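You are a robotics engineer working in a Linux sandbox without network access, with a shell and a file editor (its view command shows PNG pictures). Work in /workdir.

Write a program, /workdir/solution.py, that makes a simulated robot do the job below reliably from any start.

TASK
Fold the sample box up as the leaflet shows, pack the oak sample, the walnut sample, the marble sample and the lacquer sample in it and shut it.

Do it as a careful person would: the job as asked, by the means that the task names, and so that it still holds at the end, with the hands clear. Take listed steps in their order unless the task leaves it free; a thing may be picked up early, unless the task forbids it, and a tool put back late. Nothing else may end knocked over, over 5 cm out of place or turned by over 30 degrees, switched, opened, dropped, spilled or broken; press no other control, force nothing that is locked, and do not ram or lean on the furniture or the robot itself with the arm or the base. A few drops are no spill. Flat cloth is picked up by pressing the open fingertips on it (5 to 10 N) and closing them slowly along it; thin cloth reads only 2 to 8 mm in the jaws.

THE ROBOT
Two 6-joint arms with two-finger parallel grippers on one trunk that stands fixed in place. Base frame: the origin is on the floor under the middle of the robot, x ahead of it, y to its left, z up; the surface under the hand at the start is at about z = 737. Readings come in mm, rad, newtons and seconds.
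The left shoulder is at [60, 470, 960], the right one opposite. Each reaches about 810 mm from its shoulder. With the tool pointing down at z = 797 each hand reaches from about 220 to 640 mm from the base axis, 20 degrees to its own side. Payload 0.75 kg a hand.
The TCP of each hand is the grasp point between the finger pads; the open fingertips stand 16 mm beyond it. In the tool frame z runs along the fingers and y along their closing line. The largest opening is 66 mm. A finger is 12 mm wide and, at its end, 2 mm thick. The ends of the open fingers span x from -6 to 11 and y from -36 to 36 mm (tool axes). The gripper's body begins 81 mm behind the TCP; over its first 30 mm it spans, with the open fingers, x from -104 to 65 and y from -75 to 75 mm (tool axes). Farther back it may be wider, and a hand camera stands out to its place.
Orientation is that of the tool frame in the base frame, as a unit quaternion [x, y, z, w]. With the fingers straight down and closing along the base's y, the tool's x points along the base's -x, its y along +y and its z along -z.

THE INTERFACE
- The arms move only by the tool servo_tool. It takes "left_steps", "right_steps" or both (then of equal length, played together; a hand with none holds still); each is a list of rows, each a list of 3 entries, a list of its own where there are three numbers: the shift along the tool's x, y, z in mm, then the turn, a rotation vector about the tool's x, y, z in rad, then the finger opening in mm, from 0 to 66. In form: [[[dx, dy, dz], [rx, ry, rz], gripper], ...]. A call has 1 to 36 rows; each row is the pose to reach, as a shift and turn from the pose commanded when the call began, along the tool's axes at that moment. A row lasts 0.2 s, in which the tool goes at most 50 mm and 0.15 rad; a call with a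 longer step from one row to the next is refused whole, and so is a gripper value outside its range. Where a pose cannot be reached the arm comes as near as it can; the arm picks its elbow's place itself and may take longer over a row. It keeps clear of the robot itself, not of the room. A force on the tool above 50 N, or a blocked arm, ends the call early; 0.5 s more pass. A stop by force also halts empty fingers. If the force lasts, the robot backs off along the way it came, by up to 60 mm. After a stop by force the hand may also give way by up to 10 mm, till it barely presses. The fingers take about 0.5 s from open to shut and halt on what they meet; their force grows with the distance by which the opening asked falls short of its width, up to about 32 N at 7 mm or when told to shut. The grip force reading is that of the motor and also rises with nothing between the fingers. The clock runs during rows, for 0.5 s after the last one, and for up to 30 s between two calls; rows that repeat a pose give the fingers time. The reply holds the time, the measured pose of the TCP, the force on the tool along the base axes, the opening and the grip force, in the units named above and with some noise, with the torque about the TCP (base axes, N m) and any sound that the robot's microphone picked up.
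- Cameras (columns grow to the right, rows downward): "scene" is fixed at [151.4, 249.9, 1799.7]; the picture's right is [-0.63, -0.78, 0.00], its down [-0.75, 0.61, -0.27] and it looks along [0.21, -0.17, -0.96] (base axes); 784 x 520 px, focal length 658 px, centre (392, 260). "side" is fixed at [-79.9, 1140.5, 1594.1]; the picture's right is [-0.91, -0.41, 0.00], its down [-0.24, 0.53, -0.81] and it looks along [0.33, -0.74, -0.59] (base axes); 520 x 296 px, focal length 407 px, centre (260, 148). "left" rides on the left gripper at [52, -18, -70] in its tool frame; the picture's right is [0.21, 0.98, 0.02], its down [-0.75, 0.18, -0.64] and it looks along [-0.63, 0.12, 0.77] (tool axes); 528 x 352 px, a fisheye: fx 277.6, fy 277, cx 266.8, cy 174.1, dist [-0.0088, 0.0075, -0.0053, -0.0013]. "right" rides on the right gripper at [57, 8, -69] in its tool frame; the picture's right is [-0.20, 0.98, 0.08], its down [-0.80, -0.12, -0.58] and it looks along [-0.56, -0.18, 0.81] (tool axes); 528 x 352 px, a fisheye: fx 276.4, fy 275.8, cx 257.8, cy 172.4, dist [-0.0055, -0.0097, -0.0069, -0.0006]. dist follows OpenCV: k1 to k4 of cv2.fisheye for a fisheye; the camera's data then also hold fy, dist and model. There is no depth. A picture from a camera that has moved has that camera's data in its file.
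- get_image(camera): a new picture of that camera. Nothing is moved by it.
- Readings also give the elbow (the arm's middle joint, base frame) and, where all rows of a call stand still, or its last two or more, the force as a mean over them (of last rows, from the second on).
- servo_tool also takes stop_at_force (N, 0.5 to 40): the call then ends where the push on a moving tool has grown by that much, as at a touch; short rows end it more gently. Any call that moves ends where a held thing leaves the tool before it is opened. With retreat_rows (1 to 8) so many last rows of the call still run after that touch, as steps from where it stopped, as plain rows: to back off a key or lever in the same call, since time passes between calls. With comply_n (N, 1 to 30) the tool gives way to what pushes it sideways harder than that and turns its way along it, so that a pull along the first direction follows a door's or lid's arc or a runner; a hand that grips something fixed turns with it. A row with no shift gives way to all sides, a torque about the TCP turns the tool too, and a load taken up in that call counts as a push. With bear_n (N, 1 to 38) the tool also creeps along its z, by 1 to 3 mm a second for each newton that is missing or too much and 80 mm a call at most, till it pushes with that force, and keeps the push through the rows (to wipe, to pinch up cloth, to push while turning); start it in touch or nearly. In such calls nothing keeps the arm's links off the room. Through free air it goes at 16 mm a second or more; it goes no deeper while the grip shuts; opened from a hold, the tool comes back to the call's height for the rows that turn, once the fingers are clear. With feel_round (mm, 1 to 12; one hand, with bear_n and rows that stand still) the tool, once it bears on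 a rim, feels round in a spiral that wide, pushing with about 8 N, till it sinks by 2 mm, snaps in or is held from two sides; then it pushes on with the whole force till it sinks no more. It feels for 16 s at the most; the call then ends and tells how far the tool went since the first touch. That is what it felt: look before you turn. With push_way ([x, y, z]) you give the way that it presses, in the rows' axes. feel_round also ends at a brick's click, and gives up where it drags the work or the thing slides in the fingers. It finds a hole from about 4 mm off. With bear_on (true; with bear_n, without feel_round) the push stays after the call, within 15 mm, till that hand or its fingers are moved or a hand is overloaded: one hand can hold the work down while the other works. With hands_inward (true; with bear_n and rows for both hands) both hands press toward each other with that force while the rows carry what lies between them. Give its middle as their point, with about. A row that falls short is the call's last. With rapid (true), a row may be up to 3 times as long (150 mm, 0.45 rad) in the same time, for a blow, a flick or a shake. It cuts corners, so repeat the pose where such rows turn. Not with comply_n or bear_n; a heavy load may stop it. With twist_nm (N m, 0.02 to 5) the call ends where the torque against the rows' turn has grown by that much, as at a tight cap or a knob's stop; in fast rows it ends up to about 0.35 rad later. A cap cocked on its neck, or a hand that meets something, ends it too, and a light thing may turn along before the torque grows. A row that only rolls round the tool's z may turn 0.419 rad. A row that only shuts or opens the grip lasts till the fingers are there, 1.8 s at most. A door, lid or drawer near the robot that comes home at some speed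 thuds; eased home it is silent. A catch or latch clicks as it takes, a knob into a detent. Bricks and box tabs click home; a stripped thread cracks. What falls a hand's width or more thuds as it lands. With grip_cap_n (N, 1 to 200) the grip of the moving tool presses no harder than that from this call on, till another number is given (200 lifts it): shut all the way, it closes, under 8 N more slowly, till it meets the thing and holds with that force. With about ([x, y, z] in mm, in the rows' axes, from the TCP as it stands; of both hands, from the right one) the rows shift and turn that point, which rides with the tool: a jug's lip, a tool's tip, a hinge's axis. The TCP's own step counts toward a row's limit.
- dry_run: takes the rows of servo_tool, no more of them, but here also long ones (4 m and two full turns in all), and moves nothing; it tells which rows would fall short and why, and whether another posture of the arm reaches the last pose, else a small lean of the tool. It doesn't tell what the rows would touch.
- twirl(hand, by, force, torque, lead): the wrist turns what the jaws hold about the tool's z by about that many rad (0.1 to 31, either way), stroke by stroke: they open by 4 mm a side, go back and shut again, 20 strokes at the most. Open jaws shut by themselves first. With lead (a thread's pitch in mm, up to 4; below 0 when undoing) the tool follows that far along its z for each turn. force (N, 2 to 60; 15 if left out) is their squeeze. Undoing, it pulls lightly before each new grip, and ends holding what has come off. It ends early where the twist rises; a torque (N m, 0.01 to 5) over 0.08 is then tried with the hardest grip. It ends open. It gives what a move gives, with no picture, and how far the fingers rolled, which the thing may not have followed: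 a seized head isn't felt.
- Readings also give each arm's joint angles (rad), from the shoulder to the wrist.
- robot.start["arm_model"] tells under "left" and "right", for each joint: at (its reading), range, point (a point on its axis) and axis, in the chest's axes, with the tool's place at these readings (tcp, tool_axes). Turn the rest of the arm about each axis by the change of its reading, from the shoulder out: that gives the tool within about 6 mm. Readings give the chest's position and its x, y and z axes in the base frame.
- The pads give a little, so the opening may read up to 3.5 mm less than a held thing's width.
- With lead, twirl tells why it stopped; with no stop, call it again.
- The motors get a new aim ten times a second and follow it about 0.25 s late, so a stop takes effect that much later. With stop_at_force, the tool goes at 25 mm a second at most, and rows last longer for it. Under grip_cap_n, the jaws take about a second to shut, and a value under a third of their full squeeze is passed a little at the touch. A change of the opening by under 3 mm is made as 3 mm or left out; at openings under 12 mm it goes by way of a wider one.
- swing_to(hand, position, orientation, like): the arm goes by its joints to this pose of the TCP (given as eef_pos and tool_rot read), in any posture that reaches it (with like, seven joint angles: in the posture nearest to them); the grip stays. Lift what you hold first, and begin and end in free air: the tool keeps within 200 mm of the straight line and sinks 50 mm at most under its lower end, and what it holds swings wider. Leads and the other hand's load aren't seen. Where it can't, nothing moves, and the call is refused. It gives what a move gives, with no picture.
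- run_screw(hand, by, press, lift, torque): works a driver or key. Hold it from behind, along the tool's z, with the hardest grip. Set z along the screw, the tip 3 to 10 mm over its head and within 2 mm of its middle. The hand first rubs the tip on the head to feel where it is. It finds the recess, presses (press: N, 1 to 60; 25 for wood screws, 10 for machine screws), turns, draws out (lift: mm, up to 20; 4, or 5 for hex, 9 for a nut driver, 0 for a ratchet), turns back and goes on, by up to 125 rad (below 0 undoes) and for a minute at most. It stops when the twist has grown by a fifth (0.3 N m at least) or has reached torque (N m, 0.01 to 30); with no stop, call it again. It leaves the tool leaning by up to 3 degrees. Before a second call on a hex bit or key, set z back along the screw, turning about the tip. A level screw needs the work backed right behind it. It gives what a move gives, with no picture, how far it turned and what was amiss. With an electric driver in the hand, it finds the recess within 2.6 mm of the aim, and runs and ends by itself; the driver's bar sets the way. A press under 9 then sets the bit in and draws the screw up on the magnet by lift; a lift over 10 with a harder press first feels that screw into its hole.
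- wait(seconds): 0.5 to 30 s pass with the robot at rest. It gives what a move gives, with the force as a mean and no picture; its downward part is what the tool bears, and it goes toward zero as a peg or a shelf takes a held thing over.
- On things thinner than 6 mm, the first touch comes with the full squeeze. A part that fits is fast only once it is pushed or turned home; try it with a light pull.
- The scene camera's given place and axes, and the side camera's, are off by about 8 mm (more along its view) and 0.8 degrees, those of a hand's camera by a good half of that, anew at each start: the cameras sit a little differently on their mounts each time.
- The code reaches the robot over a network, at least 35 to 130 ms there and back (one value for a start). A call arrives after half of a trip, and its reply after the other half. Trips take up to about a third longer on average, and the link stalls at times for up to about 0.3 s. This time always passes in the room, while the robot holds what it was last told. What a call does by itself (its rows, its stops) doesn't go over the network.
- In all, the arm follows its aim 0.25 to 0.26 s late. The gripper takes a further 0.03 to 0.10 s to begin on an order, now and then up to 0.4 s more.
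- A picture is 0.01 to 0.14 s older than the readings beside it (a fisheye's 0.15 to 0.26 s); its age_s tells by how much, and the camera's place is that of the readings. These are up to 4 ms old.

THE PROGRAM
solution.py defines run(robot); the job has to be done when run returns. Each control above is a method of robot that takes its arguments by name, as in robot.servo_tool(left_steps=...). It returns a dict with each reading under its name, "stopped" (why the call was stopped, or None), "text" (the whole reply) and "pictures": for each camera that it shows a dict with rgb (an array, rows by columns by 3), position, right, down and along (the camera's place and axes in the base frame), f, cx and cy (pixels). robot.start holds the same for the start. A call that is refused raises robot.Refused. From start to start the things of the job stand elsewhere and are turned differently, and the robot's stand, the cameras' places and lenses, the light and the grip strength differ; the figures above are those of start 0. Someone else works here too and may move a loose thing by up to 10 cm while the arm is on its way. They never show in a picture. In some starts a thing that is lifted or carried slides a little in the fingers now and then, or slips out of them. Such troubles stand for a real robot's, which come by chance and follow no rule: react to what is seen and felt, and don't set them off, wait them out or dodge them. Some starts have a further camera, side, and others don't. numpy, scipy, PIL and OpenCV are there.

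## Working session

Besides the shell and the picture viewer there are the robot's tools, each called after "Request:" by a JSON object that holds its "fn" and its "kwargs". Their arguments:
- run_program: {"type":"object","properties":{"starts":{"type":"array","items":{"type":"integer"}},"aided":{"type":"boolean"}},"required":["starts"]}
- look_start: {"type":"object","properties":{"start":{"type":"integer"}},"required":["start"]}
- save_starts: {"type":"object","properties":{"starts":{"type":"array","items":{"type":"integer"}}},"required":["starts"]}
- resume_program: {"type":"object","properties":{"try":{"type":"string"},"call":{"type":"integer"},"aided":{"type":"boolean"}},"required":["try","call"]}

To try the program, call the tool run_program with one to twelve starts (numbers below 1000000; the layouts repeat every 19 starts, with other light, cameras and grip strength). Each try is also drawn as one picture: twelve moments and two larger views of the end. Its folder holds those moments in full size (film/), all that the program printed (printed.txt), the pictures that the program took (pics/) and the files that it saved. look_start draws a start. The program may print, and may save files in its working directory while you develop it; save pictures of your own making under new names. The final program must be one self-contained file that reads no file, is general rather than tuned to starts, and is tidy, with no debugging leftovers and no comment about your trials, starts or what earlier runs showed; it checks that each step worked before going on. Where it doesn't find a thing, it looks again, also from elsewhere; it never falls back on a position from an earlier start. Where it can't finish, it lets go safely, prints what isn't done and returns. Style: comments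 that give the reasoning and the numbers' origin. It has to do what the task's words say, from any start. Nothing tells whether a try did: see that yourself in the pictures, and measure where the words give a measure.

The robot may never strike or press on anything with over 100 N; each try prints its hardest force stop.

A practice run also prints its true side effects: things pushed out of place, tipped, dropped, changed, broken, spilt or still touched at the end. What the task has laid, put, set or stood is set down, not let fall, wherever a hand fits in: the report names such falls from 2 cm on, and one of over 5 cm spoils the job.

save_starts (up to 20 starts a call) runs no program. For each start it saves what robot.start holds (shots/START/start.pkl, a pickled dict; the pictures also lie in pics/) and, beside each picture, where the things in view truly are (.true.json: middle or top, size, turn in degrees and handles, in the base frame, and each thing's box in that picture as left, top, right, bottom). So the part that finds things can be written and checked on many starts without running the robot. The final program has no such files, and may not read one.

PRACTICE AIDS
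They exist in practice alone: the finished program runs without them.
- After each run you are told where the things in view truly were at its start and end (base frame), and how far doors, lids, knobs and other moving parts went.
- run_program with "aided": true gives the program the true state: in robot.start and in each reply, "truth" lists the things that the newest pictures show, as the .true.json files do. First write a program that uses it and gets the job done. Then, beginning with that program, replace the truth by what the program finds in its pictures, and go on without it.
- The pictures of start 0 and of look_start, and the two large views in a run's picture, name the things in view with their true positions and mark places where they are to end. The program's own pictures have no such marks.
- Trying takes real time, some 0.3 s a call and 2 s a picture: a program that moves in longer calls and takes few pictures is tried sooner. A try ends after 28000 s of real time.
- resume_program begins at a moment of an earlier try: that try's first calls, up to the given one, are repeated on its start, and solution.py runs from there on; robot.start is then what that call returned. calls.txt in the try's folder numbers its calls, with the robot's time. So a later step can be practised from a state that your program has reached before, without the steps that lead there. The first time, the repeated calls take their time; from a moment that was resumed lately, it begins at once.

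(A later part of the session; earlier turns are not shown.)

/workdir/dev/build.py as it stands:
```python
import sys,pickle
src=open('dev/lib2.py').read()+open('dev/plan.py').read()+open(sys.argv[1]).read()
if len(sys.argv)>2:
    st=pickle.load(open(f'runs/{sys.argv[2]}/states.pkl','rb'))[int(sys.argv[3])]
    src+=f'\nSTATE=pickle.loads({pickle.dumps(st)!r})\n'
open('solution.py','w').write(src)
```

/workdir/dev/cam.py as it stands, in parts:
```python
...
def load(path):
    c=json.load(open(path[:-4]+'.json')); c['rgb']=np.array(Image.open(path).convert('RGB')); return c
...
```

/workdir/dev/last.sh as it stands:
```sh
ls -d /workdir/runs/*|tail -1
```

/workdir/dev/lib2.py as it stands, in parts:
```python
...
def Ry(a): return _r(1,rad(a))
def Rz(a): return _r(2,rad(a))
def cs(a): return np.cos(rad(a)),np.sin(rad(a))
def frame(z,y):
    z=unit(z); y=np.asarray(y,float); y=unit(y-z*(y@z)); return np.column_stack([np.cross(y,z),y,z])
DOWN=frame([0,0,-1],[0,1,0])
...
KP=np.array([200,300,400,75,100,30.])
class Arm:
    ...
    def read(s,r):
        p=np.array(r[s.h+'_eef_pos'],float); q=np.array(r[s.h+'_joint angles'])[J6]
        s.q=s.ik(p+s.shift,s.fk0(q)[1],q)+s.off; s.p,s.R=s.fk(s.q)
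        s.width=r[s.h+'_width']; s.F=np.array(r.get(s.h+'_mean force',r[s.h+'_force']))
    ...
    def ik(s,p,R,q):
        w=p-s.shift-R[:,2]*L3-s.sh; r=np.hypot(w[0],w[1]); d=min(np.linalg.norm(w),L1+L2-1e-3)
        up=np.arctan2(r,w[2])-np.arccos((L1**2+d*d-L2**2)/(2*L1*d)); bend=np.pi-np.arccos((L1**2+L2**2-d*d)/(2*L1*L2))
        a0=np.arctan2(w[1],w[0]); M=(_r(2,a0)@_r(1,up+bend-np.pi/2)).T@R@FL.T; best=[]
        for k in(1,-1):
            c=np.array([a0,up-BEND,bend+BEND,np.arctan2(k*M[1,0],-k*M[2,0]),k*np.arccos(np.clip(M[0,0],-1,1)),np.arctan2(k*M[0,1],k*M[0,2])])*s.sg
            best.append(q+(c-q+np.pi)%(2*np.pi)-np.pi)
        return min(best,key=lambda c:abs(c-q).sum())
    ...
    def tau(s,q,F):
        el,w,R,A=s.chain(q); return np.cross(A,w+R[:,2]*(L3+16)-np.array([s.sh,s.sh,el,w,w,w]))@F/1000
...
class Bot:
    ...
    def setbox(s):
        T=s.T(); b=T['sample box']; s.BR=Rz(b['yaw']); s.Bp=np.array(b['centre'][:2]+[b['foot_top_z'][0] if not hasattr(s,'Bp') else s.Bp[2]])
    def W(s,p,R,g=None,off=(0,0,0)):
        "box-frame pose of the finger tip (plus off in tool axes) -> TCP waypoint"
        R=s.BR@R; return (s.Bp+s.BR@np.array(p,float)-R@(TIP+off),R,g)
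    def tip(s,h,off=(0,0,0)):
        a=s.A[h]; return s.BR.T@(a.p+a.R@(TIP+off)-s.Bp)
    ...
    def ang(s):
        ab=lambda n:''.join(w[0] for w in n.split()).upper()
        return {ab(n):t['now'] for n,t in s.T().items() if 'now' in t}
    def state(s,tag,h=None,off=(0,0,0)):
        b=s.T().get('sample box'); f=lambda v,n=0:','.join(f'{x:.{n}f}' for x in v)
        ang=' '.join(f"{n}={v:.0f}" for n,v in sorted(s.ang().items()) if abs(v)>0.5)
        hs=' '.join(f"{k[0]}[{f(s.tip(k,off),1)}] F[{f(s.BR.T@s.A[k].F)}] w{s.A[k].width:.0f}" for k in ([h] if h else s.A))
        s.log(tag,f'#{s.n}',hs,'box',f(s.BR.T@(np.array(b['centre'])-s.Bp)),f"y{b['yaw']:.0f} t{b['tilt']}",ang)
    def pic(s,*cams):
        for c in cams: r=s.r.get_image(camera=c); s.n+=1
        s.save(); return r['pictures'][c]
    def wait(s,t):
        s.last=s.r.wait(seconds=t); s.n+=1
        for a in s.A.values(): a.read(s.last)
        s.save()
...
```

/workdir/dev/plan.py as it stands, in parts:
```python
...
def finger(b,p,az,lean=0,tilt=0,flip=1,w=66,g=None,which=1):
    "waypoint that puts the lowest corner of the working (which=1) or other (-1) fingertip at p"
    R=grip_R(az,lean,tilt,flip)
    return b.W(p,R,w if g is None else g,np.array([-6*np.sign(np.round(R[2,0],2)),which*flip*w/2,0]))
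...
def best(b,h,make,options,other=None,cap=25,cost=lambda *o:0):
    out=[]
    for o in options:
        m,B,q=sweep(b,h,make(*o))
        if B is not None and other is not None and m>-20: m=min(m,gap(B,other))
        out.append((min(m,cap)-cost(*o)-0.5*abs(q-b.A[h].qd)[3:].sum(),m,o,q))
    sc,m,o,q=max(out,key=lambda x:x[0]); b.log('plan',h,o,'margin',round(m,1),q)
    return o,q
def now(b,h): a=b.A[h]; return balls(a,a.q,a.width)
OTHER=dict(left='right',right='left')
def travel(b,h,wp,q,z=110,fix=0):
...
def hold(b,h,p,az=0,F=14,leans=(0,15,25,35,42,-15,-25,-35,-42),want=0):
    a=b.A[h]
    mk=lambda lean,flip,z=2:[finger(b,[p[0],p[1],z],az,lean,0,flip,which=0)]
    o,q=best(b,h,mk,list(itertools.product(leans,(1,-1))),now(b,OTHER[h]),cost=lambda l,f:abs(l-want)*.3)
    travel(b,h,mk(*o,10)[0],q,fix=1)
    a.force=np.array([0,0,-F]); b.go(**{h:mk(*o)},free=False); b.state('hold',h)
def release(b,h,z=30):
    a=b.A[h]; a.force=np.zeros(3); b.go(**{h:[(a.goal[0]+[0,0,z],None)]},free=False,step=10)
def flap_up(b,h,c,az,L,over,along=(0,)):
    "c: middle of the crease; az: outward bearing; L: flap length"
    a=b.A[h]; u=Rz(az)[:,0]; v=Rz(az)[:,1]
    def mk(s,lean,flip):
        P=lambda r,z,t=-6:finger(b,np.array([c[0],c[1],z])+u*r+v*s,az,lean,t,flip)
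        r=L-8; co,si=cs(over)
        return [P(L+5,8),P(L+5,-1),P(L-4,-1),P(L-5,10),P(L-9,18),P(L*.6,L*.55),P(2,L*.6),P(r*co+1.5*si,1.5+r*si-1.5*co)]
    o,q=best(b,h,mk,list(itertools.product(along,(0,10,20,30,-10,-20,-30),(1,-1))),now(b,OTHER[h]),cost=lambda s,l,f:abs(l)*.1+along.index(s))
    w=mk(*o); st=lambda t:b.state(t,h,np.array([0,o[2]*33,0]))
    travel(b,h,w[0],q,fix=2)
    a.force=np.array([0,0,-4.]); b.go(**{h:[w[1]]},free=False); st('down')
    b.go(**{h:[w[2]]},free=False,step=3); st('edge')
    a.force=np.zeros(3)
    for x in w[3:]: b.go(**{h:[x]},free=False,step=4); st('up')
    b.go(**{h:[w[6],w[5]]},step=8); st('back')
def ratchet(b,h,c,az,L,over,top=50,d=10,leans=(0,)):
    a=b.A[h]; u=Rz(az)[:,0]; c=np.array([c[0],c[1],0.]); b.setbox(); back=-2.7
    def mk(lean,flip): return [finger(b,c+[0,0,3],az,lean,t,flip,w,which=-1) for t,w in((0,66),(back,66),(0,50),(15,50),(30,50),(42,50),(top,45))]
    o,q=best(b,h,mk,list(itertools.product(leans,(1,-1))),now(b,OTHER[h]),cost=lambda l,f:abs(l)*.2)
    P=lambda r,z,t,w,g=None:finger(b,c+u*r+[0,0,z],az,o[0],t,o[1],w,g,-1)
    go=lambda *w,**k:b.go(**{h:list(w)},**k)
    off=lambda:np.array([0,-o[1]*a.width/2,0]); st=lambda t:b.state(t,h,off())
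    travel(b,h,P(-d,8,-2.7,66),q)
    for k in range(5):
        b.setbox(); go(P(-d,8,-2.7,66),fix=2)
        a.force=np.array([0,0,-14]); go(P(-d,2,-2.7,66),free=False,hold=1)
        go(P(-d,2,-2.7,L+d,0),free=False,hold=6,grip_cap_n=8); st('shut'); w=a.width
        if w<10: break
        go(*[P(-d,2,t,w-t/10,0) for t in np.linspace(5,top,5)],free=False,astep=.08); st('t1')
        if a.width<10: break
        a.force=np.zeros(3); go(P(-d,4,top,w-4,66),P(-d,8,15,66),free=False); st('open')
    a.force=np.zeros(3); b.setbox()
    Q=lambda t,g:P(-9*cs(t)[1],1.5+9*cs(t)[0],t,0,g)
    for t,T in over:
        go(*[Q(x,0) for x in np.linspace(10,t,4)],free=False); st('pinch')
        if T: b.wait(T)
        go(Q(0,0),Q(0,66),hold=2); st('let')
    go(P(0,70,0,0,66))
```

```bash
cd /workdir && python - <<'E'
s=open('dev/plan.py').read()
s=s[:s.index('def ratchet')]+'''def ratchet(b,h,c,az,L,top=50,leans=(0,),cap=4):
    a=b.A[h]; u=Rz(az)[:,0]; c=np.array([c[0],c[1],0.]); b.setbox()
    def mk(lean,flip): return [finger(b,c-u*14+[0,0,3],az,lean,t,flip,w,which=-1) for t,w in((0,66),(-3,66),(0,50),(15,50),(30,50),(42,50),(top,45))]
    o,q=best(b,h,mk,list(itertools.product(leans,(1,-1))),now(b,OTHER[h]),cost=lambda l,f:abs(l)*.2)
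    P=lambda r,z,t,w,g=None:finger(b,c+u*r+[0,0,z],az,o[0],t,o[1],w,g,-1)
    go=lambda *w,**k:b.go(**{h:list(w)},**k)
    off=lambda:np.array([0,-o[1]*a.width/2,0]); st=lambda t:b.state(t,h,off())
    travel(b,h,P(-14,8,-2.7,66),q); rest=0
    for k in range(5):
        d=min(62-L*cs(rest)[0]-rest/15,30); t0=-2.7 if rest<12 else 2
        b.setbox(); go(P(-d,8,t0,66),fix=2)
        a.force=np.array([0,0,-16]); go(P(-d,2,t0,66),free=False,hold=1)
        go(P(-d,2,t0,61,0),free=False,hold=6,grip_cap_n=7 if rest<12 else cap); st(f'shut d{d:.0f}'); w=a.width
        for t in (15,30,40,top)[:3 if rest<12 else 4]:
            go(P(-d,2,t,a.width-3,0),free=False,astep=.08,grip_cap_n=cap); st(f't{t}')
        if a.width<30 and rest>20:
            go(P(-d,2,t,12,0),free=False,hold=6,grip_cap_n=8); st('squeeze')
        a.force=np.zeros(3); r=(b.tip(h,off())-c)@u
        go(P(r,6,t,a.width,0),P(r,8,t,40,66),P(r,10,t,66,66),P(r,10,15,66),free=False); st('open')
        T=b.ang(); rest=max(v for n,v in T.items() if n==b.name)
        if rest>70: break
    go(P(-d,70,0,66,66)); st('done')
'''
open('dev/plan.py','w').write(s)
E
cat > dev/e12.py <<'E'
def main(b):
    b.go(right=[([420,-200,950],DOWN,66)])
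    b.name='RS'; ratchet(b,'left',(91.5,0),0,48)
    b.name='LS'; ratchet(b,'left',(-91.5,0),180,48,cap=3)
    b.wait(20); b.state('later')
E
python dev/build.py dev/e12.py
```

```text
(no output)
```

Request:
{"fn": "run_program", "kwargs": {"starts": [4], "aided": true}}

```text
start 4: the program ran to its end; ended at 95 s after 49 calls; force stops 0; side effects: none; picture: runs/020_start4/film.png
truly, at the start (base frame, mm): sample box middle [411.0, 119.0, 733.0], turned 6.0 degrees; oak sample middle [558.0, -128.0, 740.0], turned 19.0 degrees; sample box inside top [411.0, 120.0, 734.0], turned 6.0 degrees; walnut sample middle [422.0, -217.0, 740.0], turned -43.0 degrees; marble sample middle [517.0, -280.0, 740.0], turned -156.0 degrees; lacquer sample middle [331.0, -157.0, 740.0], turned 121.0 degrees; sample box left front ear middle [309.0, -6.0, 733.0], turned to -0.0 degrees (shut 90.0, open 0.0); sample box left side middle [296.0, 105.0, 733.0], turned to 0.0 degrees (shut 90.0, open 0.0); sample box front wall middle [424.0, 8.0, 733.0], turned to -0.0 degrees (shut 90.0, open 0.0); sample box wall top middle [427.0, -19.0, 733.0], turned to -0.0 degrees (shut 90.0, open 0.0); sample box inner wall middle [430.0, -45.0, 733.0], turned to 0.0 degrees (shut 90.0, open 0.0); sample box left back ear middle [284.0, 215.0, 733.0], turned to 0.0 degrees (shut 90.0, open 0.0); sample box back wall middle [399.0, 229.0, 733.0], turned to -0.0 degrees (shut 90.0, open 0.0); sample box right front ear middle [539.0, 20.0, 733.0], turned to -0.0 degrees (shut 90.0, open 0.0); sample box right side middle [526.0, 132.0, 733.0], turned to 0.0 degrees (shut 90.0, open 0.0); sample box left lid wing middle [281.0, 325.0, 733.0], turned to 0.0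 degrees (shut 90.0, open 0.0)
truly, at the end (base frame, mm): sample box middle [331.0, 111.0, 733.0], turned 3.0 degrees; oak sample middle [558.0, -128.0, 740.0], turned 19.0 degrees; sample box inside top [331.0, 113.0, 734.0], turned 3.0 degrees; walnut sample middle [422.0, -217.0, 740.0], turned -43.0 degrees; marble sample middle [517.0, -280.0, 740.0], turned -156.0 degrees; lacquer sample middle [331.0, -157.0, 740.0], turned 121.0 degrees; sample box left side middle [215.0, 104.0, 733.0], turned to 0.2 degrees (shut 90.0, open 0.0); sample box left back ear middle [209.0, 214.0, 733.0], turned to 0.0 degrees (shut 90.0, open 0.0); sample box left front ear middle [222.0, -8.0, 733.0], turned to 0.0 degrees (shut 90.0, open 0.0); sample box back wall middle [324.0, 222.0, 733.0], turned to -0.0 degrees (shut 90.0, open 0.0); sample box front wall middle [337.0, 0.0, 733.0], turned to 0.1 degrees (shut 90.0, open 0.0); sample box wall top middle [339.0, -27.0, 733.0], turned to -0.0 degrees (shut 90.0, open 0.0); sample box inner wall middle [340.0, -54.0, 733.0], turned to 0.0 degrees (shut 90.0, open 0.0); sample box right side middle [439.0, 117.0, 750.0], turned to 44.7 degrees (shut 90.0, open 0.0); sample box left lid wing middle [213.0, 324.0, 733.0], turned to 0.1 degrees (shut 90.0, open 0.0); sample box right back ear middle [433.0, 227.0, 749.0], turned to 0.0 degrees (shut 90.0, open 0.0)
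truly, parts that move: sample box left front ear turns from 90 (shut) to 0 (open) degrees: -0 at the start, -0 to -0 on the way, 0 at the end; sample box left side turns from 90 (shut) to 0 (open) degrees: 0 at the start, 0 to 0.2 on the way, 0.2 at the end; sample box front wall turns from 90 (shut) to 0 (open) degrees: -0 at the start, -0 to 0.2 on the way, 0.1 at the end; sample box wall top turns from 90 (shut) to 0 (open) degrees: -0 at the start, -0 to -0 on the way, -0 at the end; sample box inner wall turns from 90 (shut) to 0 (open) degrees: 0 at the start, 0 to 0 on the way, 0 at the end; sample box left back ear turns from 90 (shut) to 0 (open) degrees: 0 at the start, 0 to 0 on the way, 0 at the end; sample box back wall turns from 90 (shut) to 0 (open) degrees: -0 at the start, -0 to 0.1 on the way, -0 at the end; sample box right front ear turns from 90 (shut) to 0 (open) degrees: -0 at the start, -0 to -0 on the way, -0 at the end
```

```bash
cd /workdir && cat $(dev/last.sh)/log.txt
```

```text
plan left (0, 1) margin 14.6 [ 0.634  1.052  0.882  0.     1.208 -0.832]
shut d14 #7 l[80.0,0.7,2.3] F[14,-10,7] w60 box 2,-1,2 y7 t0 
t15 #8 l[77.9,1.2,3.0] F[12,-9,6] w58 box -0,-1,2 y7 t0 RS=22
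t30 #9 l[79.8,1.0,4.4] F[1,-3,2] w40 box 1,-1,2 y7 t0 RS=10
t40 #10 l[84.4,2.5,3.3] F[-3,2,18] w10 box 4,-1,2 y7 t0 RS=10
open #11 l[84.3,-2.0,8.3] F[-9,8,2] w66 box -5,-4,2 y6 t0 RS=10
shut d14 #16 l[81.2,1.6,2.3] F[15,-12,6] w59 box 3,-0,2 y6 t0 RS=10
t15 #17 l[80.3,3.3,2.8] F[11,-10,6] w52 box -3,1,2 y7 t0 RS=30
t30 #18 l[80.4,4.6,3.7] F[9,-9,6] w44 box -12,2,2 y7 t0 RS=37
t40 #19 l[80.6,4.7,3.9] F[2,2,20] w44 box -12,2,2 y7 t0 RS=48
open #20 l[81.3,0.3,9.9] F[-9,9,3] w66 box -15,1,2 y6 t0 RS=21
shut d16 #23 l[76.6,0.4,2.5] F[10,-8,6] w60 box 1,-0,2 y6 t0 RS=21
t15 #24 l[76.8,1.0,2.6] F[7,-6,8] w55 box -1,0,2 y6 t0 RS=38
t30 #25 l[77.6,1.7,3.5] F[6,-7,6] w48 box -6,2,2 y6 t0 RS=54
t40 #26 l[78.7,2.7,3.3] F[5,-3,16] w43 box -12,2,2 y6 t0 RS=60
t50 #27 l[78.7,2.9,3.6] F[6,-2,18] w42 box -12,2,2 y6 t0 RS=70
open #28 l[79.0,1.1,8.3] F[-8,10,4] w66 box -16,2,2 y5 t0 RS=34
shut d20 #32 l[71.1,0.8,2.6] F[11,-10,5] w59 box 1,-1,2 y5 t0 RS=35
t15 #33 l[72.2,1.5,2.8] F[9,-8,4] w52 box -2,0,2 y6 t0 RS=53
t30 #34 l[73.0,1.4,3.7] F[8,-7,4] w44 box -4,0,2 y6 t0 RS=72
t40 #35 l[73.9,2.6,4.1] F[0,1,18] w37 box -17,2,2 y5 t0 RS=70
t50 #36 l[73.4,2.5,3.5] F[3,0,19] w38 box -17,2,2 y5 t0 RS=80
open #37 l[73.2,-0.4,9.6] F[-8,8,3] w66 box -20,-0,2 y4 t0 RS=41
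shut d23 #42 l[69.5,0.1,2.3] F[9,-9,3] w56 box 0,0,2 y4 t0 RS=42
t15 #43 l[69.6,2.3,2.5] F[9,-10,5] w50 box -5,1,2 y4 t0 RS=57
t30 #44 l[72.5,3.9,3.9] F[6,-8,5] w36 box -19,4,2 y4 t0 RS=64
t40 #45 l[71.9,3.8,3.5] F[4,-0,18] w36 box -19,4,2 y4 t0 RS=74
t50 #46 l[71.3,3.8,3.4] F[5,-0,19] w36 box -19,4,2 y4 t0 RS=84
open #47 l[71.2,1.0,10.4] F[-7,8,2] w66 box -24,2,2 y3 t0 RS=45
done #48 l[67.9,-2.0,70.6] F[-10,9,2] w66 box -24,2,2 y3 t0 RS=45
plan left (0, -1) margin -16.0 [ 1.157  0.553  1.91   0.     0.679 -0.361]
!! 49 left hand out of reach, approached as far as the arm can: row 16 (row 16: the arm would meet the robot's body; short by 7.0 mm and 0.0 rad)
```

```bash
cd /workdir && python - <<'E'
s=open('dev/plan.py').read()
s=s[:s.index('def flap_up')]+'''def fold(b,h,c,az,L,over,name,leans=(0,),along=(0,),holder=None):
    a=b.A[h]; u=Rz(az)[:,0]; v=Rz(az)[:,1]; c=np.array([c[0],c[1],0.]); b.setbox()
    def mk(lean,flip): return [finger(b,c-u*14+[0,0,3],az,lean,t,flip,w,which=-1) for t,w in((0,66),(-3,66),(0,50),(15,50),(30,50),(42,50))]
    o,q=best(b,h,mk,list(itertools.product(leans,(1,-1))),now(b,OTHER[h]),cost=lambda l,f:abs(l)*.2)
    P=lambda r,z,t,w,g=None,k=-1:finger(b,c+u*r+[0,0,z],az,o[0],t,o[1],w,g,k)
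    go=lambda *w,**k:b.go(**{h:list(w)},**k)
    off=lambda k=-1:np.array([0,k*o[1]*a.width/2,0]); st=lambda t,k=-1:b.state(t,h,off(k))
    d=8; w0=L+d+7
    travel(b,h,P(-d,8,-2.9,w0),q)
    for k in range(3):
        b.setbox(); go(P(-d,8,-2.9,w0),fix=2)
        a.force=np.array([0,0,-16]); go(P(-d,2,-2.9,w0),free=False,hold=1)
        go(P(-d,2,-2.9,L+d,0),free=False,hold=6,grip_cap_n=10); st(f'shut d{d:.0f}'); w=a.width
        go(*[P(-d,2,t,w-t/8,0) for t in (10,20,30,42)],free=False,astep=.1); st('tilt'); w=a.width
        a.force=np.zeros(3); r=(b.tip(h,off())-c)@u
        go(P(r,6,42,w,0),P(r,8,20,w,0),P(r-5,8,10,66,66),free=False,hold=1); st('open')
        if w>L-12: break
    b.setbox()
    if holder: go(P(0,70,0,66)); holder()
    E=lambda t,R,n=1.5:(R*cs(t)[0]+n*cs(t)[1],1.5+R*cs(t)[1]-n*cs(t)[0])
    c0=E(19,L)[1]-3
    path=[(L+4,4,-8)]+[(E(t,L)[0]-2.5-c0*.14,E(t,L)[1]-c0,-8) for t in(19,35,50,65,80)]+[E(t,L-c0)+(0,) for t in(100,120,140,over)]
    mk=lambda s,lean,flip:[finger(b,c+u*r+v*s+[0,0,z],az,lean,t,flip) for r,z,t in path]
    oo,q=best(b,h,mk,list(itertools.product(along,(0,10,20,-10,-20),(1,-1))),now(b,OTHER[h]),cost=lambda s,l,f:abs(l)*.1+along.index(s))
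    o=oo[1:]; w=mk(*oo); travel(b,h,w[0],q,fix=2,z=60); st('ready',1)
    for x,p in zip(w[1:],path[1:]): go(x,free=False,step=4); st('to %.0f,%.0f'%(p[0]+c@u,p[1]),1)
    go(w[-2],w[-3],w[-4],P(15,60,0,66,66,1),step=8); st('back',1)
'''
open('dev/plan.py','w').write(s)
E
cat > dev/e13.py <<'E'
def main(b):
    b.go(left=[b.W([0,150,130],Rz(-60)@DOWN,66)])
    fold(b,'left',(91.5,0),0,48,165,'RS',holder=lambda:hold(b,'right',(10,-65),want=-25))
    release(b,'right',60)
    fold(b,'left',(87,225),0,40,168,'RLW',holder=lambda:hold(b,'right',(-10,50),want=-25))
    b.wait(10); b.state('later')
E
python dev/off.py 4 dev/e13.py; python dev/build.py dev/e13.py
```

```text
plan left (0, 1) margin 14.6 [ 0.634  1.052  0.882  0.     1.208 -0.832]
plan right (-42, 1) margin 24.9 [0.79  1.047 1.088 0.912 0.715 1.63 ]
plan left (0, 20, 1) margin 13.7 [ 0.507  0.98   1.056  0.422  1.05  -1.137]
plan left (0, 1) margin 0.8 [ 0.259  0.663  1.679  0.     0.799 -1.207]
plan right (-25, 1) margin -99 [1.012 1.417 0.2   0.284 1.188 2.416]
UNREACHABLE right [382.434 120.101 841.   ] [0.947 1.194 0.368 0.429 1.247 2.305]Traceback (most recent call last):
  File "/workdir/dev/off.py", line 25, in <module>
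    dry(int(sys.argv[1]),'/workdir/'+sys.argv[2],pickle.load(open(f'/workdir/runs/{sys.argv[3]}/states.pkl','rb'))[int(sys.argv[4])] if len(sys.argv)>3 else None)
    ~~~^^^^^^^^^^^^^^^^^^^^^^^^^^^^^^^^^^^^^^^^^^^^^^^^^^^^^^^^^^^^^^^^^^^^^^^^^^^^^^^^^^^^^^^^^^^^^^^^^^^^^^^^^^^^^^^^^^^^^^^^^^^^^^^^^^^^^^^^^^^^^^^^^^^^^^^^^^^
  File "/workdir/dev/off.py", line 23, in dry
    g=dict(globals()); exec(open(src).read(),g); g['main'](b); print('calls',b.n)
                                                 ~~~~~~~~~^^^
  File "<string>", line 5, in main
  File "<string>", line 76, in fold
  File "<string>", line 5, in <lambda>
  File "<string>", line 54, in hold
  File "<string>", line 49, in travel
  File "<string>", line 135, in go
Stop
```

Request:
{"fn": "run_program", "kwargs": {"starts": [4], "aided": true}}

```text
start 4: the program ran to its end; ended at 81 s after 39 calls; force stops 0; side effects: none; picture: runs/021_start4/film.png
truly, at the start (base frame, mm): sample box middle [411.0, 119.0, 733.0], turned 6.0 degrees; oak sample middle [558.0, -128.0, 740.0], turned 19.0 degrees; sample box inside top [411.0, 120.0, 734.0], turned 6.0 degrees; walnut sample middle [422.0, -217.0, 740.0], turned -43.0 degrees; marble sample middle [517.0, -280.0, 740.0], turned -156.0 degrees; lacquer sample middle [331.0, -157.0, 740.0], turned 121.0 degrees; sample box left front ear middle [309.0, -6.0, 733.0], turned to -0.0 degrees (shut 90.0, open 0.0); sample box left side middle [296.0, 105.0, 733.0], turned to 0.0 degrees (shut 90.0, open 0.0); sample box front wall middle [424.0, 8.0, 733.0], turned to -0.0 degrees (shut 90.0, open 0.0); sample box wall top middle [427.0, -19.0, 733.0], turned to -0.0 degrees (shut 90.0, open 0.0); sample box inner wall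 middle [430.0, -45.0, 733.0], turned to 0.0 degrees (shut 90.0, open 0.0); sample box left back ear middle [284.0, 215.0, 733.0], turned to 0.0 degrees (shut 90.0, open 0.0); sample box back wall middle [399.0, 229.0, 733.0], turned to -0.0 degrees (shut 90.0, open 0.0); sample box right front ear middle [539.0, 20.0, 733.0], turned to -0.0 degrees (shut 90.0, open 0.0); sample box right side middle [526.0, 132.0, 733.0], turned to 0.0 degrees (shut 90.0, open 0.0); sample box left lid wing middle [281.0, 325.0, 733.0], turned to 0.0 degrees (shut 90.0, open 0.0)
truly, at the end (base frame, mm): sample box middle [397.0, 120.0, 733.0], turned 8.0 degrees; oak sample middle [558.0, -128.0, 740.0], turned 19.0 degrees; sample box inside top [397.0, 121.0, 734.0], turned 8.0 degrees; walnut sample middle [422.0, -217.0, 740.0], turned -43.0 degrees; marble sample middle [517.0, -280.0, 740.0], turned -156.0 degrees; lacquer sample middle [331.0, -157.0, 740.0], turned 121.0 degrees; sample box right lid wing middle [468.0, 352.0, 740.0], turned to 22.4 degrees (shut 90.0, open 0.0); sample box front wall middle [414.0, 10.0, 733.0], turned to 0.0 degrees (shut 90.0, open 0.0); sample box lid middle [366.0, 334.0, 733.0], turned to 0.0 degrees (shut 90.0, open 0.0); sample box wall top middle [418.0, -17.0, 733.0], turned to -0.0 degrees (shut 90.0, open 0.0); sample box right back ear middle [482.0, 244.0, 754.0], turned to 0.0 degrees (shut 90.0, open 0.0); sample box right front ear middle [515.0, 23.0, 754.0], turned to -1.2 degrees (shut 90.0, open 0.0); sample box inner wall middle [422.0, -44.0, 733.0], turned to -0.0 degrees (shut 90.0, open 0.0); sample box right side middle [498.0, 135.0, 754.0], turned to 64.8 degrees (shut 90.0, open 0.0); sample box lid flap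 middle [351.0, 434.0, 733.0], turned to 0.1 degrees (shut 90.0, open 0.0); sample box back wall middle [381.0, 229.0, 733.0], turned to -0.0 degrees (shut 90.0, open 0.0)
truly, parts that move: sample box left front ear turns from 90 (shut) to 0 (open) degrees: -0 at the start, -0 to -0 on the way, 0 at the end; sample box left side turns from 90 (shut) to 0 (open) degrees: 0 at the start, 0 to 0 on the way, 0 at the end; sample box front wall turns from 90 (shut) to 0 (open) degrees: -0 at the start, -0 to -0 on the way, 0 at the end; sample box wall top turns from 90 (shut) to 0 (open) degrees: -0 at the start, -0 to -0 on the way, -0 at the end; sample box inner wall turns from 90 (shut) to 0 (open) degrees: 0 at the start, 0 to 0 on the way, -0 at the end; sample box left back ear turns from 90 (shut) to 0 (open) degrees: 0 at the start, 0 to 0 on the way, 0 at the end; sample box back wall turns from 90 (shut) to 0 (open) degrees: -0 at the start, -0 to -0 on the way, -0 at the end; sample box right front ear turns from 90 (shut) to 0 (open) degrees: -0 at the start, -9.9 to -0 on the way, -1.2 at the end
```

```bash
cd /workdir && cat $(dev/last.sh)/log.txt
```

```text
plan left (0, 1) margin 14.6 [ 0.634  1.052  0.882  0.     1.208 -0.832]
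shut d8 #7 l[85.0,1.7,2.4] F[14,-10,4] w54 box 0,0,2 y7 t0 
tilt #8 l[86.3,3.7,3.6] F[-1,-2,14] w27 box -4,1,2 y7 t0 RS=15
open #9 l[80.9,-0.5,8.1] F[-12,10,3] w66 box -2,1,2 y7 t0 RS=15
shut d8 #12 l[89.4,1.6,2.3] F[14,-11,5] w47 box 1,1,2 y7 t0 RS=15
tilt #13 l[85.7,3.8,3.5] F[-0,3,21] w43 box -5,3,2 y8 t0 RS=61
open #14 l[79.9,0.1,6.4] F[-4,4,2] w66 box -7,2,2 y7 t0 RS=30
plan right (-35, 1) margin 23.2 [0.83  1.056 1.01  0.675 0.771 1.856]
hold #18 r[10.0,-60.9,4.2] F[2,0,14] w66 box 0,0,2 y7 t0 RS=30
plan left (0, 20, 1) margin 5.6 [ 0.509  0.938  1.141  0.432  1.004 -1.139]
ready #21 l[143.8,-7.0,6.9] F[-12,9,3] w66 box 0,0,2 y7 t0 RS=30
to 133,3 #22 l[134.2,-4.7,4.0] F[12,-9,-5] w66 box 0,0,2 y7 t0 RS=30
to 127,15 #23 l[128.5,-4.1,14.0] F[12,-7,-7] w66 box 0,0,2 y7 t0 RS=34
to 119,25 #24 l[121.2,-4.3,23.0] F[14,-9,-8] w66 box 0,0,2 y7 t0 RS=48
to 109,32 #25 l[111.3,-2.7,29.9] F[14,-10,-8] w66 box -1,0,2 y7 t0 RS=61
to 97,36 #26 l[101.4,-0.6,34.0] F[15,-9,-9] w66 box -2,1,2 y8 t0 RS=73
to 87,37 #27 l[91.7,-0.7,36.3] F[14,-8,-8] w66 box -2,1,2 y8 t0 RS=87
to 75,33 #28 l[84.2,-0.7,36.1] F[15,-7,-6] w66 box -2,1,2 y8 t0 RS=99
to 65,25 #29 l[76.6,-0.6,33.9] F[11,-5,-2] w66 box -2,1,2 y8 t0 RS=113
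to 58,12 #30 l[72.9,-2.8,28.0] F[4,7,17] w66 box -2,1,2 y8 t0 RFE=-10 RS=125
back #31 l[106.9,-6.0,62.4] F[-1,-0,-5] w66 box -3,2,2 y8 t0 RFE=-1 RS=65
plan left (0, 1) margin -2.6 [ 0.262  0.623  1.762  0.     0.756 -1.187]
shut d8 #37 l[81.0,226.0,3.0] F[8,-1,7] w44 box 1,-0,2 y7 t0 RFE=-1 RS=65
tilt #38 l[80.3,226.1,3.7] F[3,0,21] w41 box 1,-0,2 y8 t0 RFE=-1 RLW=51 RS=65
!! 39 stopped in row 5 (left hand): the held thing left the tool; the commanded pose is now the measured one
```

```bash
cd /workdir && python - <<'E'
s=open('dev/plan.py').read()
s=s.replace('''    b.setbox()
    if holder: go(P(0,70,0,66)); holder()
''','''    b.setbox(); go(P(-8,70,0,66))
def arc(b,h,c,az,L,over,along=(0,),rest=19):
    a=b.A[h]; u=Rz(az)[:,0]; v=Rz(az)[:,1]; c=np.array([c[0],c[1],0.]); b.setbox()
    P=lambda r,z,t,w,g=None,k=-1:finger(b,c+u*r+[0,0,z],az,o[0],t,o[1],w,g,k)
    go=lambda *w,**k:b.go(**{h:list(w)},**k)
    off=lambda k=-1:np.array([0,k*o[1]*a.width/2,0]); st=lambda t,k=-1:b.state(t,h,off(k))
''').replace('def fold(b,h,c,az,L,over,name,leans=(0,),along=(0,),holder=None)','def lift(b,h,c,az,L,leans=(0,))').replace("go(P(r,6,42,w,0),P(r,8,20,w,0),P(r-5,8,10,66,66),free=False,hold=1)","go(P(r,4,42,w,66),P(r-3,8,30,66,66),P(r-5,8,10,66,66),free=False,hold=1)")
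open('dev/plan.py','w').write(s)
E
cat > dev/e13.py <<'E'
def main(b):
    a=b.A['left']; b.go(left=[(a.goal[0]+[0,0,60],None),b.W([0,150,130],Rz(-60)@DOWN,66)]); b.setbox()
    hold(b,'right',(-25,-65),want=-25)
    arc(b,'left',(91.5,0),0,48,175,along=(20,40))
    b.pic('scene','left')
E
python dev/build.py dev/e13.py 021_start4 14
```

```text
(no output)
```

Request:
{"fn": "resume_program", "kwargs": {"try": "021_start4", "call": 14, "aided": true}}

```text
start 4: the program ran to its end; ended at 63 s after 18 calls; force stops 0; side effects: sample box is still touched; picture: runs/022_start4/film.png
truly, at the start (base frame, mm): sample box middle [411.0, 119.0, 733.0], turned 6.0 degrees; oak sample middle [558.0, -128.0, 740.0], turned 19.0 degrees; sample box inside top [411.0, 120.0, 734.0], turned 6.0 degrees; walnut sample middle [422.0, -217.0, 740.0], turned -43.0 degrees; marble sample middle [517.0, -280.0, 740.0], turned -156.0 degrees; lacquer sample middle [331.0, -157.0, 740.0], turned 121.0 degrees; sample box left front ear middle [309.0, -6.0, 733.0], turned to -0.0 degrees (shut 90.0, open 0.0); sample box left side middle [296.0, 105.0, 733.0], turned to 0.0 degrees (shut 90.0, open 0.0); sample box front wall middle [424.0, 8.0, 733.0], turned to -0.0 degrees (shut 90.0, open 0.0); sample box wall top middle [427.0, -19.0, 733.0], turned to -0.0 degrees (shut 90.0, open 0.0); sample box inner wall middle [430.0, -45.0, 733.0], turned to 0.0 degrees (shut 90.0, open 0.0); sample box left back ear middle [284.0, 215.0, 733.0], turned to 0.0 degrees (shut 90.0, open 0.0); sample box back wall middle [399.0, 229.0, 733.0], turned to -0.0 degrees (shut 90.0, open 0.0); sample box right front ear middle [539.0, 20.0, 733.0], turned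 to -0.0 degrees (shut 90.0, open 0.0); sample box right side middle [526.0, 132.0, 733.0], turned to 0.0 degrees (shut 90.0, open 0.0); sample box left lid wing middle [281.0, 325.0, 733.0], turned to 0.0 degrees (shut 90.0, open 0.0)
truly, at the end (base frame, mm): sample box middle [400.0, 124.0, 733.0], turned 8.0 degrees; oak sample middle [558.0, -128.0, 740.0], turned 19.0 degrees; sample box inside top [400.0, 126.0, 734.0], turned 8.0 degrees; walnut sample middle [422.0, -217.0, 740.0], turned -43.0 degrees; marble sample middle [517.0, -280.0, 740.0], turned -156.0 degrees; lacquer sample middle [331.0, -157.0, 740.0], turned 121.0 degrees; sample box front wall middle [416.0, 14.0, 733.0], turned to 0.0 degrees (shut 90.0, open 0.0); sample box right side middle [498.0, 138.0, 755.0], turned to 71.2 degrees (shut 90.0, open 0.0); sample box wall top middle [420.0, -13.0, 733.0], turned to -0.0 degrees (shut 90.0, open 0.0); sample box left front ear middle [302.0, -4.0, 733.0], turned to 0.1 degrees (shut 90.0, open 0.0); sample box inner wall middle [424.0, -39.0, 733.0], turned to -0.0 degrees (shut 90.0, open 0.0); sample box left side middle [285.0, 107.0, 733.0], turned to 0.0 degrees (shut 90.0, open 0.0); sample box right front ear middle [515.0, 27.0, 755.0], turned to -1.2 degrees (shut 90.0, open 0.0); sample box right back ear middle [483.0, 248.0, 755.0], turned to -1.1 degrees (shut 90.0, open 0.0); sample box back wall middle [384.0, 234.0, 733.0], turned to 0.0 degrees (shut 90.0, open 0.0); sample box left back ear middle [270.0, 217.0, 733.0], turned to 0.0 degrees (shut 90.0, open 0.0)
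truly, parts that move: sample box left front ear turns from 90 (shut) to 0 (open) degrees: -0 at the start, -0 to 0.1 on the way, 0.1 at the end; sample box left side turns from 90 (shut) to 0 (open) degrees: 0 at the start, 0 to 0 on the way, 0 at the end; sample box front wall turns from 90 (shut) to 0 (open) degrees: -0 at the start, -0 to 0.1 on the way, 0 at the end; sample box wall top turns from 90 (shut) to 0 (open) degrees: -0 at the start, -0 to -0 on the way, -0 at the end; sample box inner wall turns from 90 (shut) to 0 (open) degrees: 0 at the start, 0 to 0 on the way, -0 at the end; sample box left back ear turns from 90 (shut) to 0 (open) degrees: 0 at the start, 0 to 0 on the way, 0 at the end; sample box back wall turns from 90 (shut) to 0 (open) degrees: -0 at the start, -0.2 to -0 on the way, 0 at the end; sample box right front ear turns from 90 (shut) to 0 (open) degrees: -0 at the start, -3.3 to -0 on the way, -1.2 at the end
```

```bash
cd /workdir && cat $(dev/last.sh)/log.txt; ls $(dev/last.sh)/pics
```

```text
plan right (-25, 1) margin 33.0 [0.917 1.007 1.044 0.419 0.815 2.118]
hold #17 r[-26.4,-60.5,3.7] F[-13,-13,19] w66 box 1,1,2 y7 t0 RS=30
plan left (40, 20, 1) margin 29.8 [ 0.444  0.866  1.291  0.454  0.958 -1.239]
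ready #20 l[142.7,34.0,5.1] F[-10,6,2] w66 box 0,0,2 y7 t0 RS=30
to 133,3 #21 l[133.4,34.5,5.1] F[12,-7,-6] w66 box 0,0,2 y7 t0 RS=30
to 127,15 #22 l[126.8,34.4,15.7] F[11,-7,-8] w66 box 0,0,2 y7 t0 RS=37
to 119,25 #23 l[119.5,35.2,23.6] F[14,-8,-8] w66 box 0,0,2 y7 t0 RS=50
to 109,32 #24 l[110.3,36.8,29.7] F[14,-8,-9] w66 box -1,1,2 y7 t0 RS=62
to 97,36 #25 l[98.5,38.5,34.2] F[15,-8,-9] w66 box -2,1,2 y8 t0 RS=76
to 87,37 #26 l[89.9,39.7,35.7] F[14,-7,-9] w66 box -3,2,2 y8 t0 RS=88
to 75,33 #27 l[82.4,40.3,35.4] F[15,-4,-6] w66 box -3,2,2 y8 t0 RS=100
to 65,25 #28 l[75.0,40.2,33.5] F[12,-2,-2] w66 box -3,2,2 y8 t0 RS=113
to 56,6 #29 l[68.0,36.3,23.1] F[1,6,18] w66 box -3,2,2 y8 t0 RBE=-3 RFE=-3 RS=137
back #30 l[106.2,-5.1,64.2] F[-9,7,3] w66 box -3,2,2 y8 t0 RBE=-1 RFE=-1 RS=71
042_scene.json
042_scene.png
043_left.json
043_left.png
```

```bash
cd /workdir && cat > tmp/d2.py <<'E'
import sys
run=sys.argv[1]; h=sys.argv[2]; sys.argv=sys.argv[:1]
exec(open('/workdir/dev/off.py').read())
S=pickle.load(open(f'/workdir/runs/{run}/states.pkl','rb'))
a=Arm(None,h)
for n,s in S.items():
    a.__dict__.update(s[h]); J=np.array([a.tau(a.q,e) for e in np.eye(3)]).T
    t=KP*(a.q-a.qd); F=np.linalg.lstsq(J/KP[:,None],t/KP,rcond=None)[0]
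    print(n,a.q-a.qd,a.side,s['box'][0].T@F)
E
python tmp/d2.py 022_start4 left
```

```text
Traceback (most recent call last):
  File "/workdir/tmp/d2.py", line 4, in <module>
    S=pickle.load(open(f'/workdir/runs/{run}/states.pkl','rb'))
                  ~~~~^^^^^^^^^^^^^^^^^^^^^^^^^^^^^^^^^^^^^^^^
FileNotFoundError: [Errno 2] No such file or directory: '/workdir/runs/<function run at 0x7fcfbe556340>/states.pkl'
```

View /workdir/runs/022_start4/pics/043_left.png

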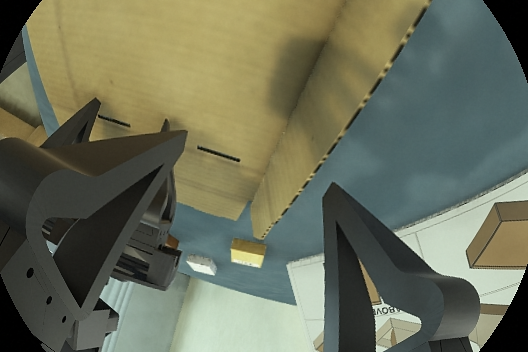

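```bash
cd /workdir && sed -i 's/^run=sys/rn=sys/; s/{run}/{rn}/' tmp/d2.py && python tmp/d2.py 022_start4 left
```

```text
15 [ 0.001  0.01  -0.009  0.004  0.007 -0.007] [-1. -1.  1.  1.  1.  1.] [-1.823 -0.241 -2.716]
16 [ 0.001  0.008 -0.005  0.006  0.007 -0.005] [-1. -1.  1.  1.  1.  1.] [-2.493 -0.221 -2.482]
17 [ 0.001  0.008 -0.005  0.006  0.007 -0.005] [-1. -1.  1.  1.  1.  1.] [-2.493 -0.221 -2.482]
18 [-0.004 -0.002 -0.005 -0.     0.009  0.006] [-1.  1. -1.  1. -1. -1.] [-2.136  3.113  4.014]
19 [-0.001  0.     0.005 -0.001 -0.009  0.002] [ 1.  1.  1.  1. -1. -1.] [ 2.692 -1.619 -2.8  ]
20 [ 0.001 -0.001  0.005  0.002 -0.005 -0.001] [ 1.  1. -1.  1.  1. -1.] [ 0.935 -1.64  -1.36 ]
21 [ 0.     0.002 -0.005 -0.004  0.006  0.008] [ 1. -1.  1.  1. -1. -1.] [-1.63   1.864  0.885]
22 [ 0.002  0.001  0.003 -0.002 -0.003  0.   ] [ 1. -1.  1. -1.  1.  1.] [ 0.611 -0.759 -1.855]
23 [-0.001  0.005  0.    -0.001 -0.004  0.001] [ 1. -1.  1. -1. -1.  1.] [ 1.464 -1.269 -3.742]
24 [-0.003  0.009 -0.003 -0.006 -0.001  0.001] [ 1. -1.  1.  1. -1.  1.] [ 1.385  0.503 -4.422]
25 [-0.004  0.003  0.006 -0.008 -0.007  0.001] [ 1. -1.  1.  1. -1.  1.] [ 2.73   0.785 -4.287]
26 [-0.012  0.007 -0.005 -0.004  0.01   0.003] [ 1. -1.  1. -1. -1. -1.] [-0.8    5.348 -0.108]
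27 [-0.017  0.001 -0.004 -0.005  0.     0.   ] [ 1. -1.  1.  1. -1. -1.] [2.761 5.184 1.405]
28 [-0.02  -0.011 -0.003 -0.007  0.001  0.001] [ 1. -1.  1.  1. -1. -1.] [1.574 9.061 9.285]
29 [-0.016 -0.028 -0.004 -0.011  0.002  0.013] [ 1.  1.  1.  1. -1. -1.] [-0.928 12.405 20.715]
30 [ 0.001 -0.006  0.003 -0.004  0.001  0.005] [ 1.  1. -1. -1.  1.  1.] [-1.064  2.086  2.938]
32 [ 0.001 -0.006  0.003 -0.004  0.001  0.005] [ 1.  1. -1. -1.  1.  1.] [-1.064  2.086  2.938]
```

```bash
cd /workdir && cat > dev/e14.py <<'E'
def main(b):
    a=b.A['left']; b.setbox(); h='left'
    sig=71
    # loose pinch on the back right ear, turned about its crease
    S=Ry(90-sig); H=np.array([91.5,83,1.5])
    def P(phi,z,g,flip):
        Q=S@Rz(phi); return b.W(H+Q@[0,36,z],Rz(phi)@frame([0,0,-1],[flip,0,0]),g)
    mk=lambda flip:[P(p,34,8,flip) for p in range(0,171,34)]
    (flip,),q=best(b,h,mk,[(1,),(-1,)],now(b,'right'))
    travel(b,h,P(0,60,30,flip),q,z=70); b.go(left=[P(0,32,30,flip)],fix=1); b.go(left=[P(0,32,10,flip)],hold=3,grip_cap_n=200); b.state('in',h)
    for p in(45,90,120,140,155,170):
        b.go(left=[P(p-15,32,10,flip),P(p,32,10,flip)],free=False,step=5); b.state(f'e{p}',h)
    b.go(left=[P(x,32,10,flip) for x in(150,120,90,75)]+[P(75,32,30,flip),P(75,70,30,flip)]); b.state('free',h)
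    p=lambda r,z:finger(b,[r,10,z],0,20,0,1)
    travel(b,h,p(115,34),a.ik(*p(115,34)[:2],np.array([.5,.9,1.2,.4,1,-1.2])),z=70)
    b.go(left=[p(87,37),p(75,33),p(65,25),p(60,15)],free=False,step=5); b.state('s',h,[0,33,0])
    for F in(8,16,24):
        a.force=np.array([0,0,-F]); b.go(left=[p(60,15)],free=False); b.state(f's{F}',h,[0,33,0])
E
python dev/build.py dev/e14.py 022_start4 30
```

```text
(no output)
```

Request:
{"fn": "resume_program", "kwargs": {"try": "022_start4", "call": 30, "aided": true}}

```text
start 4: the program ran to its end; ended at 96 s after 16 calls; force stops 0; side effects: sample box is still touched; sample box right side is still touched; picture: runs/023_start4/film.png
truly, at the start (base frame, mm): sample box middle [411.0, 119.0, 733.0], turned 6.0 degrees; oak sample middle [558.0, -128.0, 740.0], turned 19.0 degrees; sample box inside top [411.0, 120.0, 734.0], turned 6.0 degrees; walnut sample middle [422.0, -217.0, 740.0], turned -43.0 degrees; marble sample middle [517.0, -280.0, 740.0], turned -156.0 degrees; lacquer sample middle [331.0, -157.0, 740.0], turned 121.0 degrees; sample box left front ear middle [309.0, -6.0, 733.0], turned to -0.0 degrees (shut 90.0, open 0.0); sample box left side middle [296.0, 105.0, 733.0], turned to 0.0 degrees (shut 90.0, open 0.0); sample box front wall middle [424.0, 8.0, 733.0], turned to -0.0 degrees (shut 90.0, open 0.0); sample box wall top middle [427.0, -19.0, 733.0], turned to -0.0 degrees (shut 90.0, open 0.0); sample box inner wall middle [430.0, -45.0, 733.0], turned to 0.0 degrees (shut 90.0, open 0.0); sample box left back ear middle [284.0, 215.0, 733.0], turned to 0.0 degrees (shut 90.0, open 0.0); sample box back wall middle [399.0, 229.0, 733.0], turned to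 -0.0 degrees (shut 90.0, open 0.0); sample box right front ear middle [539.0, 20.0, 733.0], turned to -0.0 degrees (shut 90.0, open 0.0); sample box right side middle [526.0, 132.0, 733.0], turned to 0.0 degrees (shut 90.0, open 0.0); sample box left lid wing middle [281.0, 325.0, 733.0], turned to 0.0 degrees (shut 90.0, open 0.0)
truly, at the end (base frame, mm): sample box middle [396.0, 126.0, 733.0], turned 10.0 degrees; oak sample middle [558.0, -128.0, 740.0], turned 19.0 degrees; sample box inside top [396.0, 128.0, 734.0], turned 10.0 degrees; walnut sample middle [422.0, -217.0, 740.0], turned -43.0 degrees; marble sample middle [517.0, -280.0, 740.0], turned -156.0 degrees; lacquer sample middle [331.0, -157.0, 740.0], turned 121.0 degrees; sample box right side middle [486.0, 141.0, 757.0], turned to 92.1 degrees (shut 90.0, open 0.0); sample box front wall middle [415.0, 17.0, 733.0], turned to 0.0 degrees (shut 90.0, open 0.0); sample box wall top middle [419.0, -10.0, 733.0], turned to -0.0 degrees (shut 90.0, open 0.0); sample box right back ear middle [445.0, 221.0, 756.0], turned to 85.8 degrees (shut 90.0, open 0.0); sample box left front ear middle [301.0, -4.0, 733.0], turned to 0.1 degrees (shut 90.0, open 0.0); sample box inner wall middle [424.0, -37.0, 733.0], turned to -0.0 degrees (shut 90.0, open 0.0); sample box left side middle [282.0, 107.0, 733.0], turned to 0.0 degrees (shut 90.0, open 0.0); sample box back wall middle [378.0, 235.0, 733.0], turned to 0.0 degrees (shut 90.0, open 0.0); sample box right front ear middle [505.0, 30.0, 757.0], turned to -1.1 degrees (shut 90.0, open 0.0); sample box left back ear middle [264.0, 215.0, 733.0], turned to 0.0 degrees (shut 90.0, open 0.0)
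truly, parts that move: sample box left front ear turns from 90 (shut) to 0 (open) degrees: -0 at the start, -0 to 0.1 on the way, 0.1 at the end; sample box left side turns from 90 (shut) to 0 (open) degrees: 0 at the start, 0 to 0 on the way, 0 at the end; sample box front wall turns from 90 (shut) to 0 (open) degrees: -0 at the start, -0 to 0.1 on the way, 0 at the end; sample box wall top turns from 90 (shut) to 0 (open) degrees: -0 at the start, -0 to -0 on the way, -0 at the end; sample box inner wall turns from 90 (shut) to 0 (open) degrees: 0 at the start, 0 to 0 on the way, -0 at the end; sample box left back ear turns from 90 (shut) to 0 (open) degrees: 0 at the start, 0 to 0 on the way, 0 at the end; sample box back wall turns from 90 (shut) to 0 (open) degrees: -0 at the start, -0.2 to -0 on the way, 0 at the end; sample box right front ear turns from 90 (shut) to 0 (open) degrees: -0 at the start, -3.3 to -0 on the way, -1.1 at the end
```

```bash
cd /workdir && cat $(dev/last.sh)/log.txt
```

```text
plan left (1,) margin 45.0 [ 0.464  0.667  1.538  0.     0.937 -0.967]
in #34 l[101.6,119.6,30.6] F[-3,3,3] w10 box 0,0,2 y8 t0 RBE=-1 RFE=-1 RS=71
e45 #35 l[78.1,109.2,40.6] F[10,-7,-5] w10 box 0,0,2 y8 t0 RBE=38 RFE=-1 RS=75
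e90 #36 l[69.1,81.9,45.8] F[-8,8,2] w10 box 0,0,2 y8 t0 RBE=87 RFE=-1 RS=74
e120 #37 l[74.3,65.1,44.1] F[-7,8,3] w10 box 0,0,2 y8 t0 RBE=118 RFE=-1 RS=74
e140 #38 l[81.2,55.9,40.8] F[-7,9,3] w10 box 0,0,2 y8 t0 RBE=139 RFE=-1 RS=74
e155 #39 l[89.4,49.4,38.4] F[-9,9,2] w10 box 0,0,2 y8 t0 RBE=154 RFE=-1 RS=71
e170 #40 l[96.2,46.6,35.7] F[-9,8,3] w10 box 0,0,2 y8 t0 RBE=164 RFE=-1 RS=66
free #41 l[80.3,89.9,80.2] F[-1,-0,-6] w30 box 0,0,2 y8 t0 RBE=86 RFE=-1 RS=64
s #43 l[87.2,8.8,38.1] F[13,3,16] w66 box -4,3,2 y10 t0 RBE=86 RFE=-1 RS=92
s8 #44 l[87.0,8.4,37.3] F[16,1,20] w66 box -4,3,2 y10 t0 RBE=86 RFE=-1 RS=92
s16 #45 l[87.0,8.4,37.0] F[14,4,25] w66 box -4,3,2 y10 t0 RBE=86 RFE=-1 RS=92
s24 #46 l[87.0,8.5,36.5] F[17,-1,25] w66 box -4,3,2 y10 t0 RBE=86 RFE=-1 RS=92
```

```bash
cd /workdir && cat > dev/e15.py <<'E'
def main(b):
    a=b.A['left']; b.setbox(); h='left'
    p=lambda t,r=39:finger(b,[91.5+r*cs(t)[0]+1.5*cs(t)[1],30,1.5+r*cs(t)[1]-1.5*cs(t)[0]],0,15,0,1)
    b.go(left=[p(55,60),p(55)],fix=1)
    b.go(left=[p(80),p(100),p(120)],free=False,step=5); b.state('s',h,[0,33,0])
    for t,F in((130,4),(140,8),(150,12),(155,18),(160,24),(160,30)):
        a.force=b.BR@np.array([-F*cs(t)[1]*.7,0,F*cs(t)[0]]); b.go(left=[p(t)],free=False); b.state(f's{t} {F}',h,[0,33,0])
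    a.force=np.zeros(3); b.go(left=[p(t) for t in(150,130,110,90,70,60)],free=False); b.state('free',h)
    b.wait(20); b.state('free',h)
E
python dev/build.py dev/e15.py 022_start4 30
```

```text
(no output)
```

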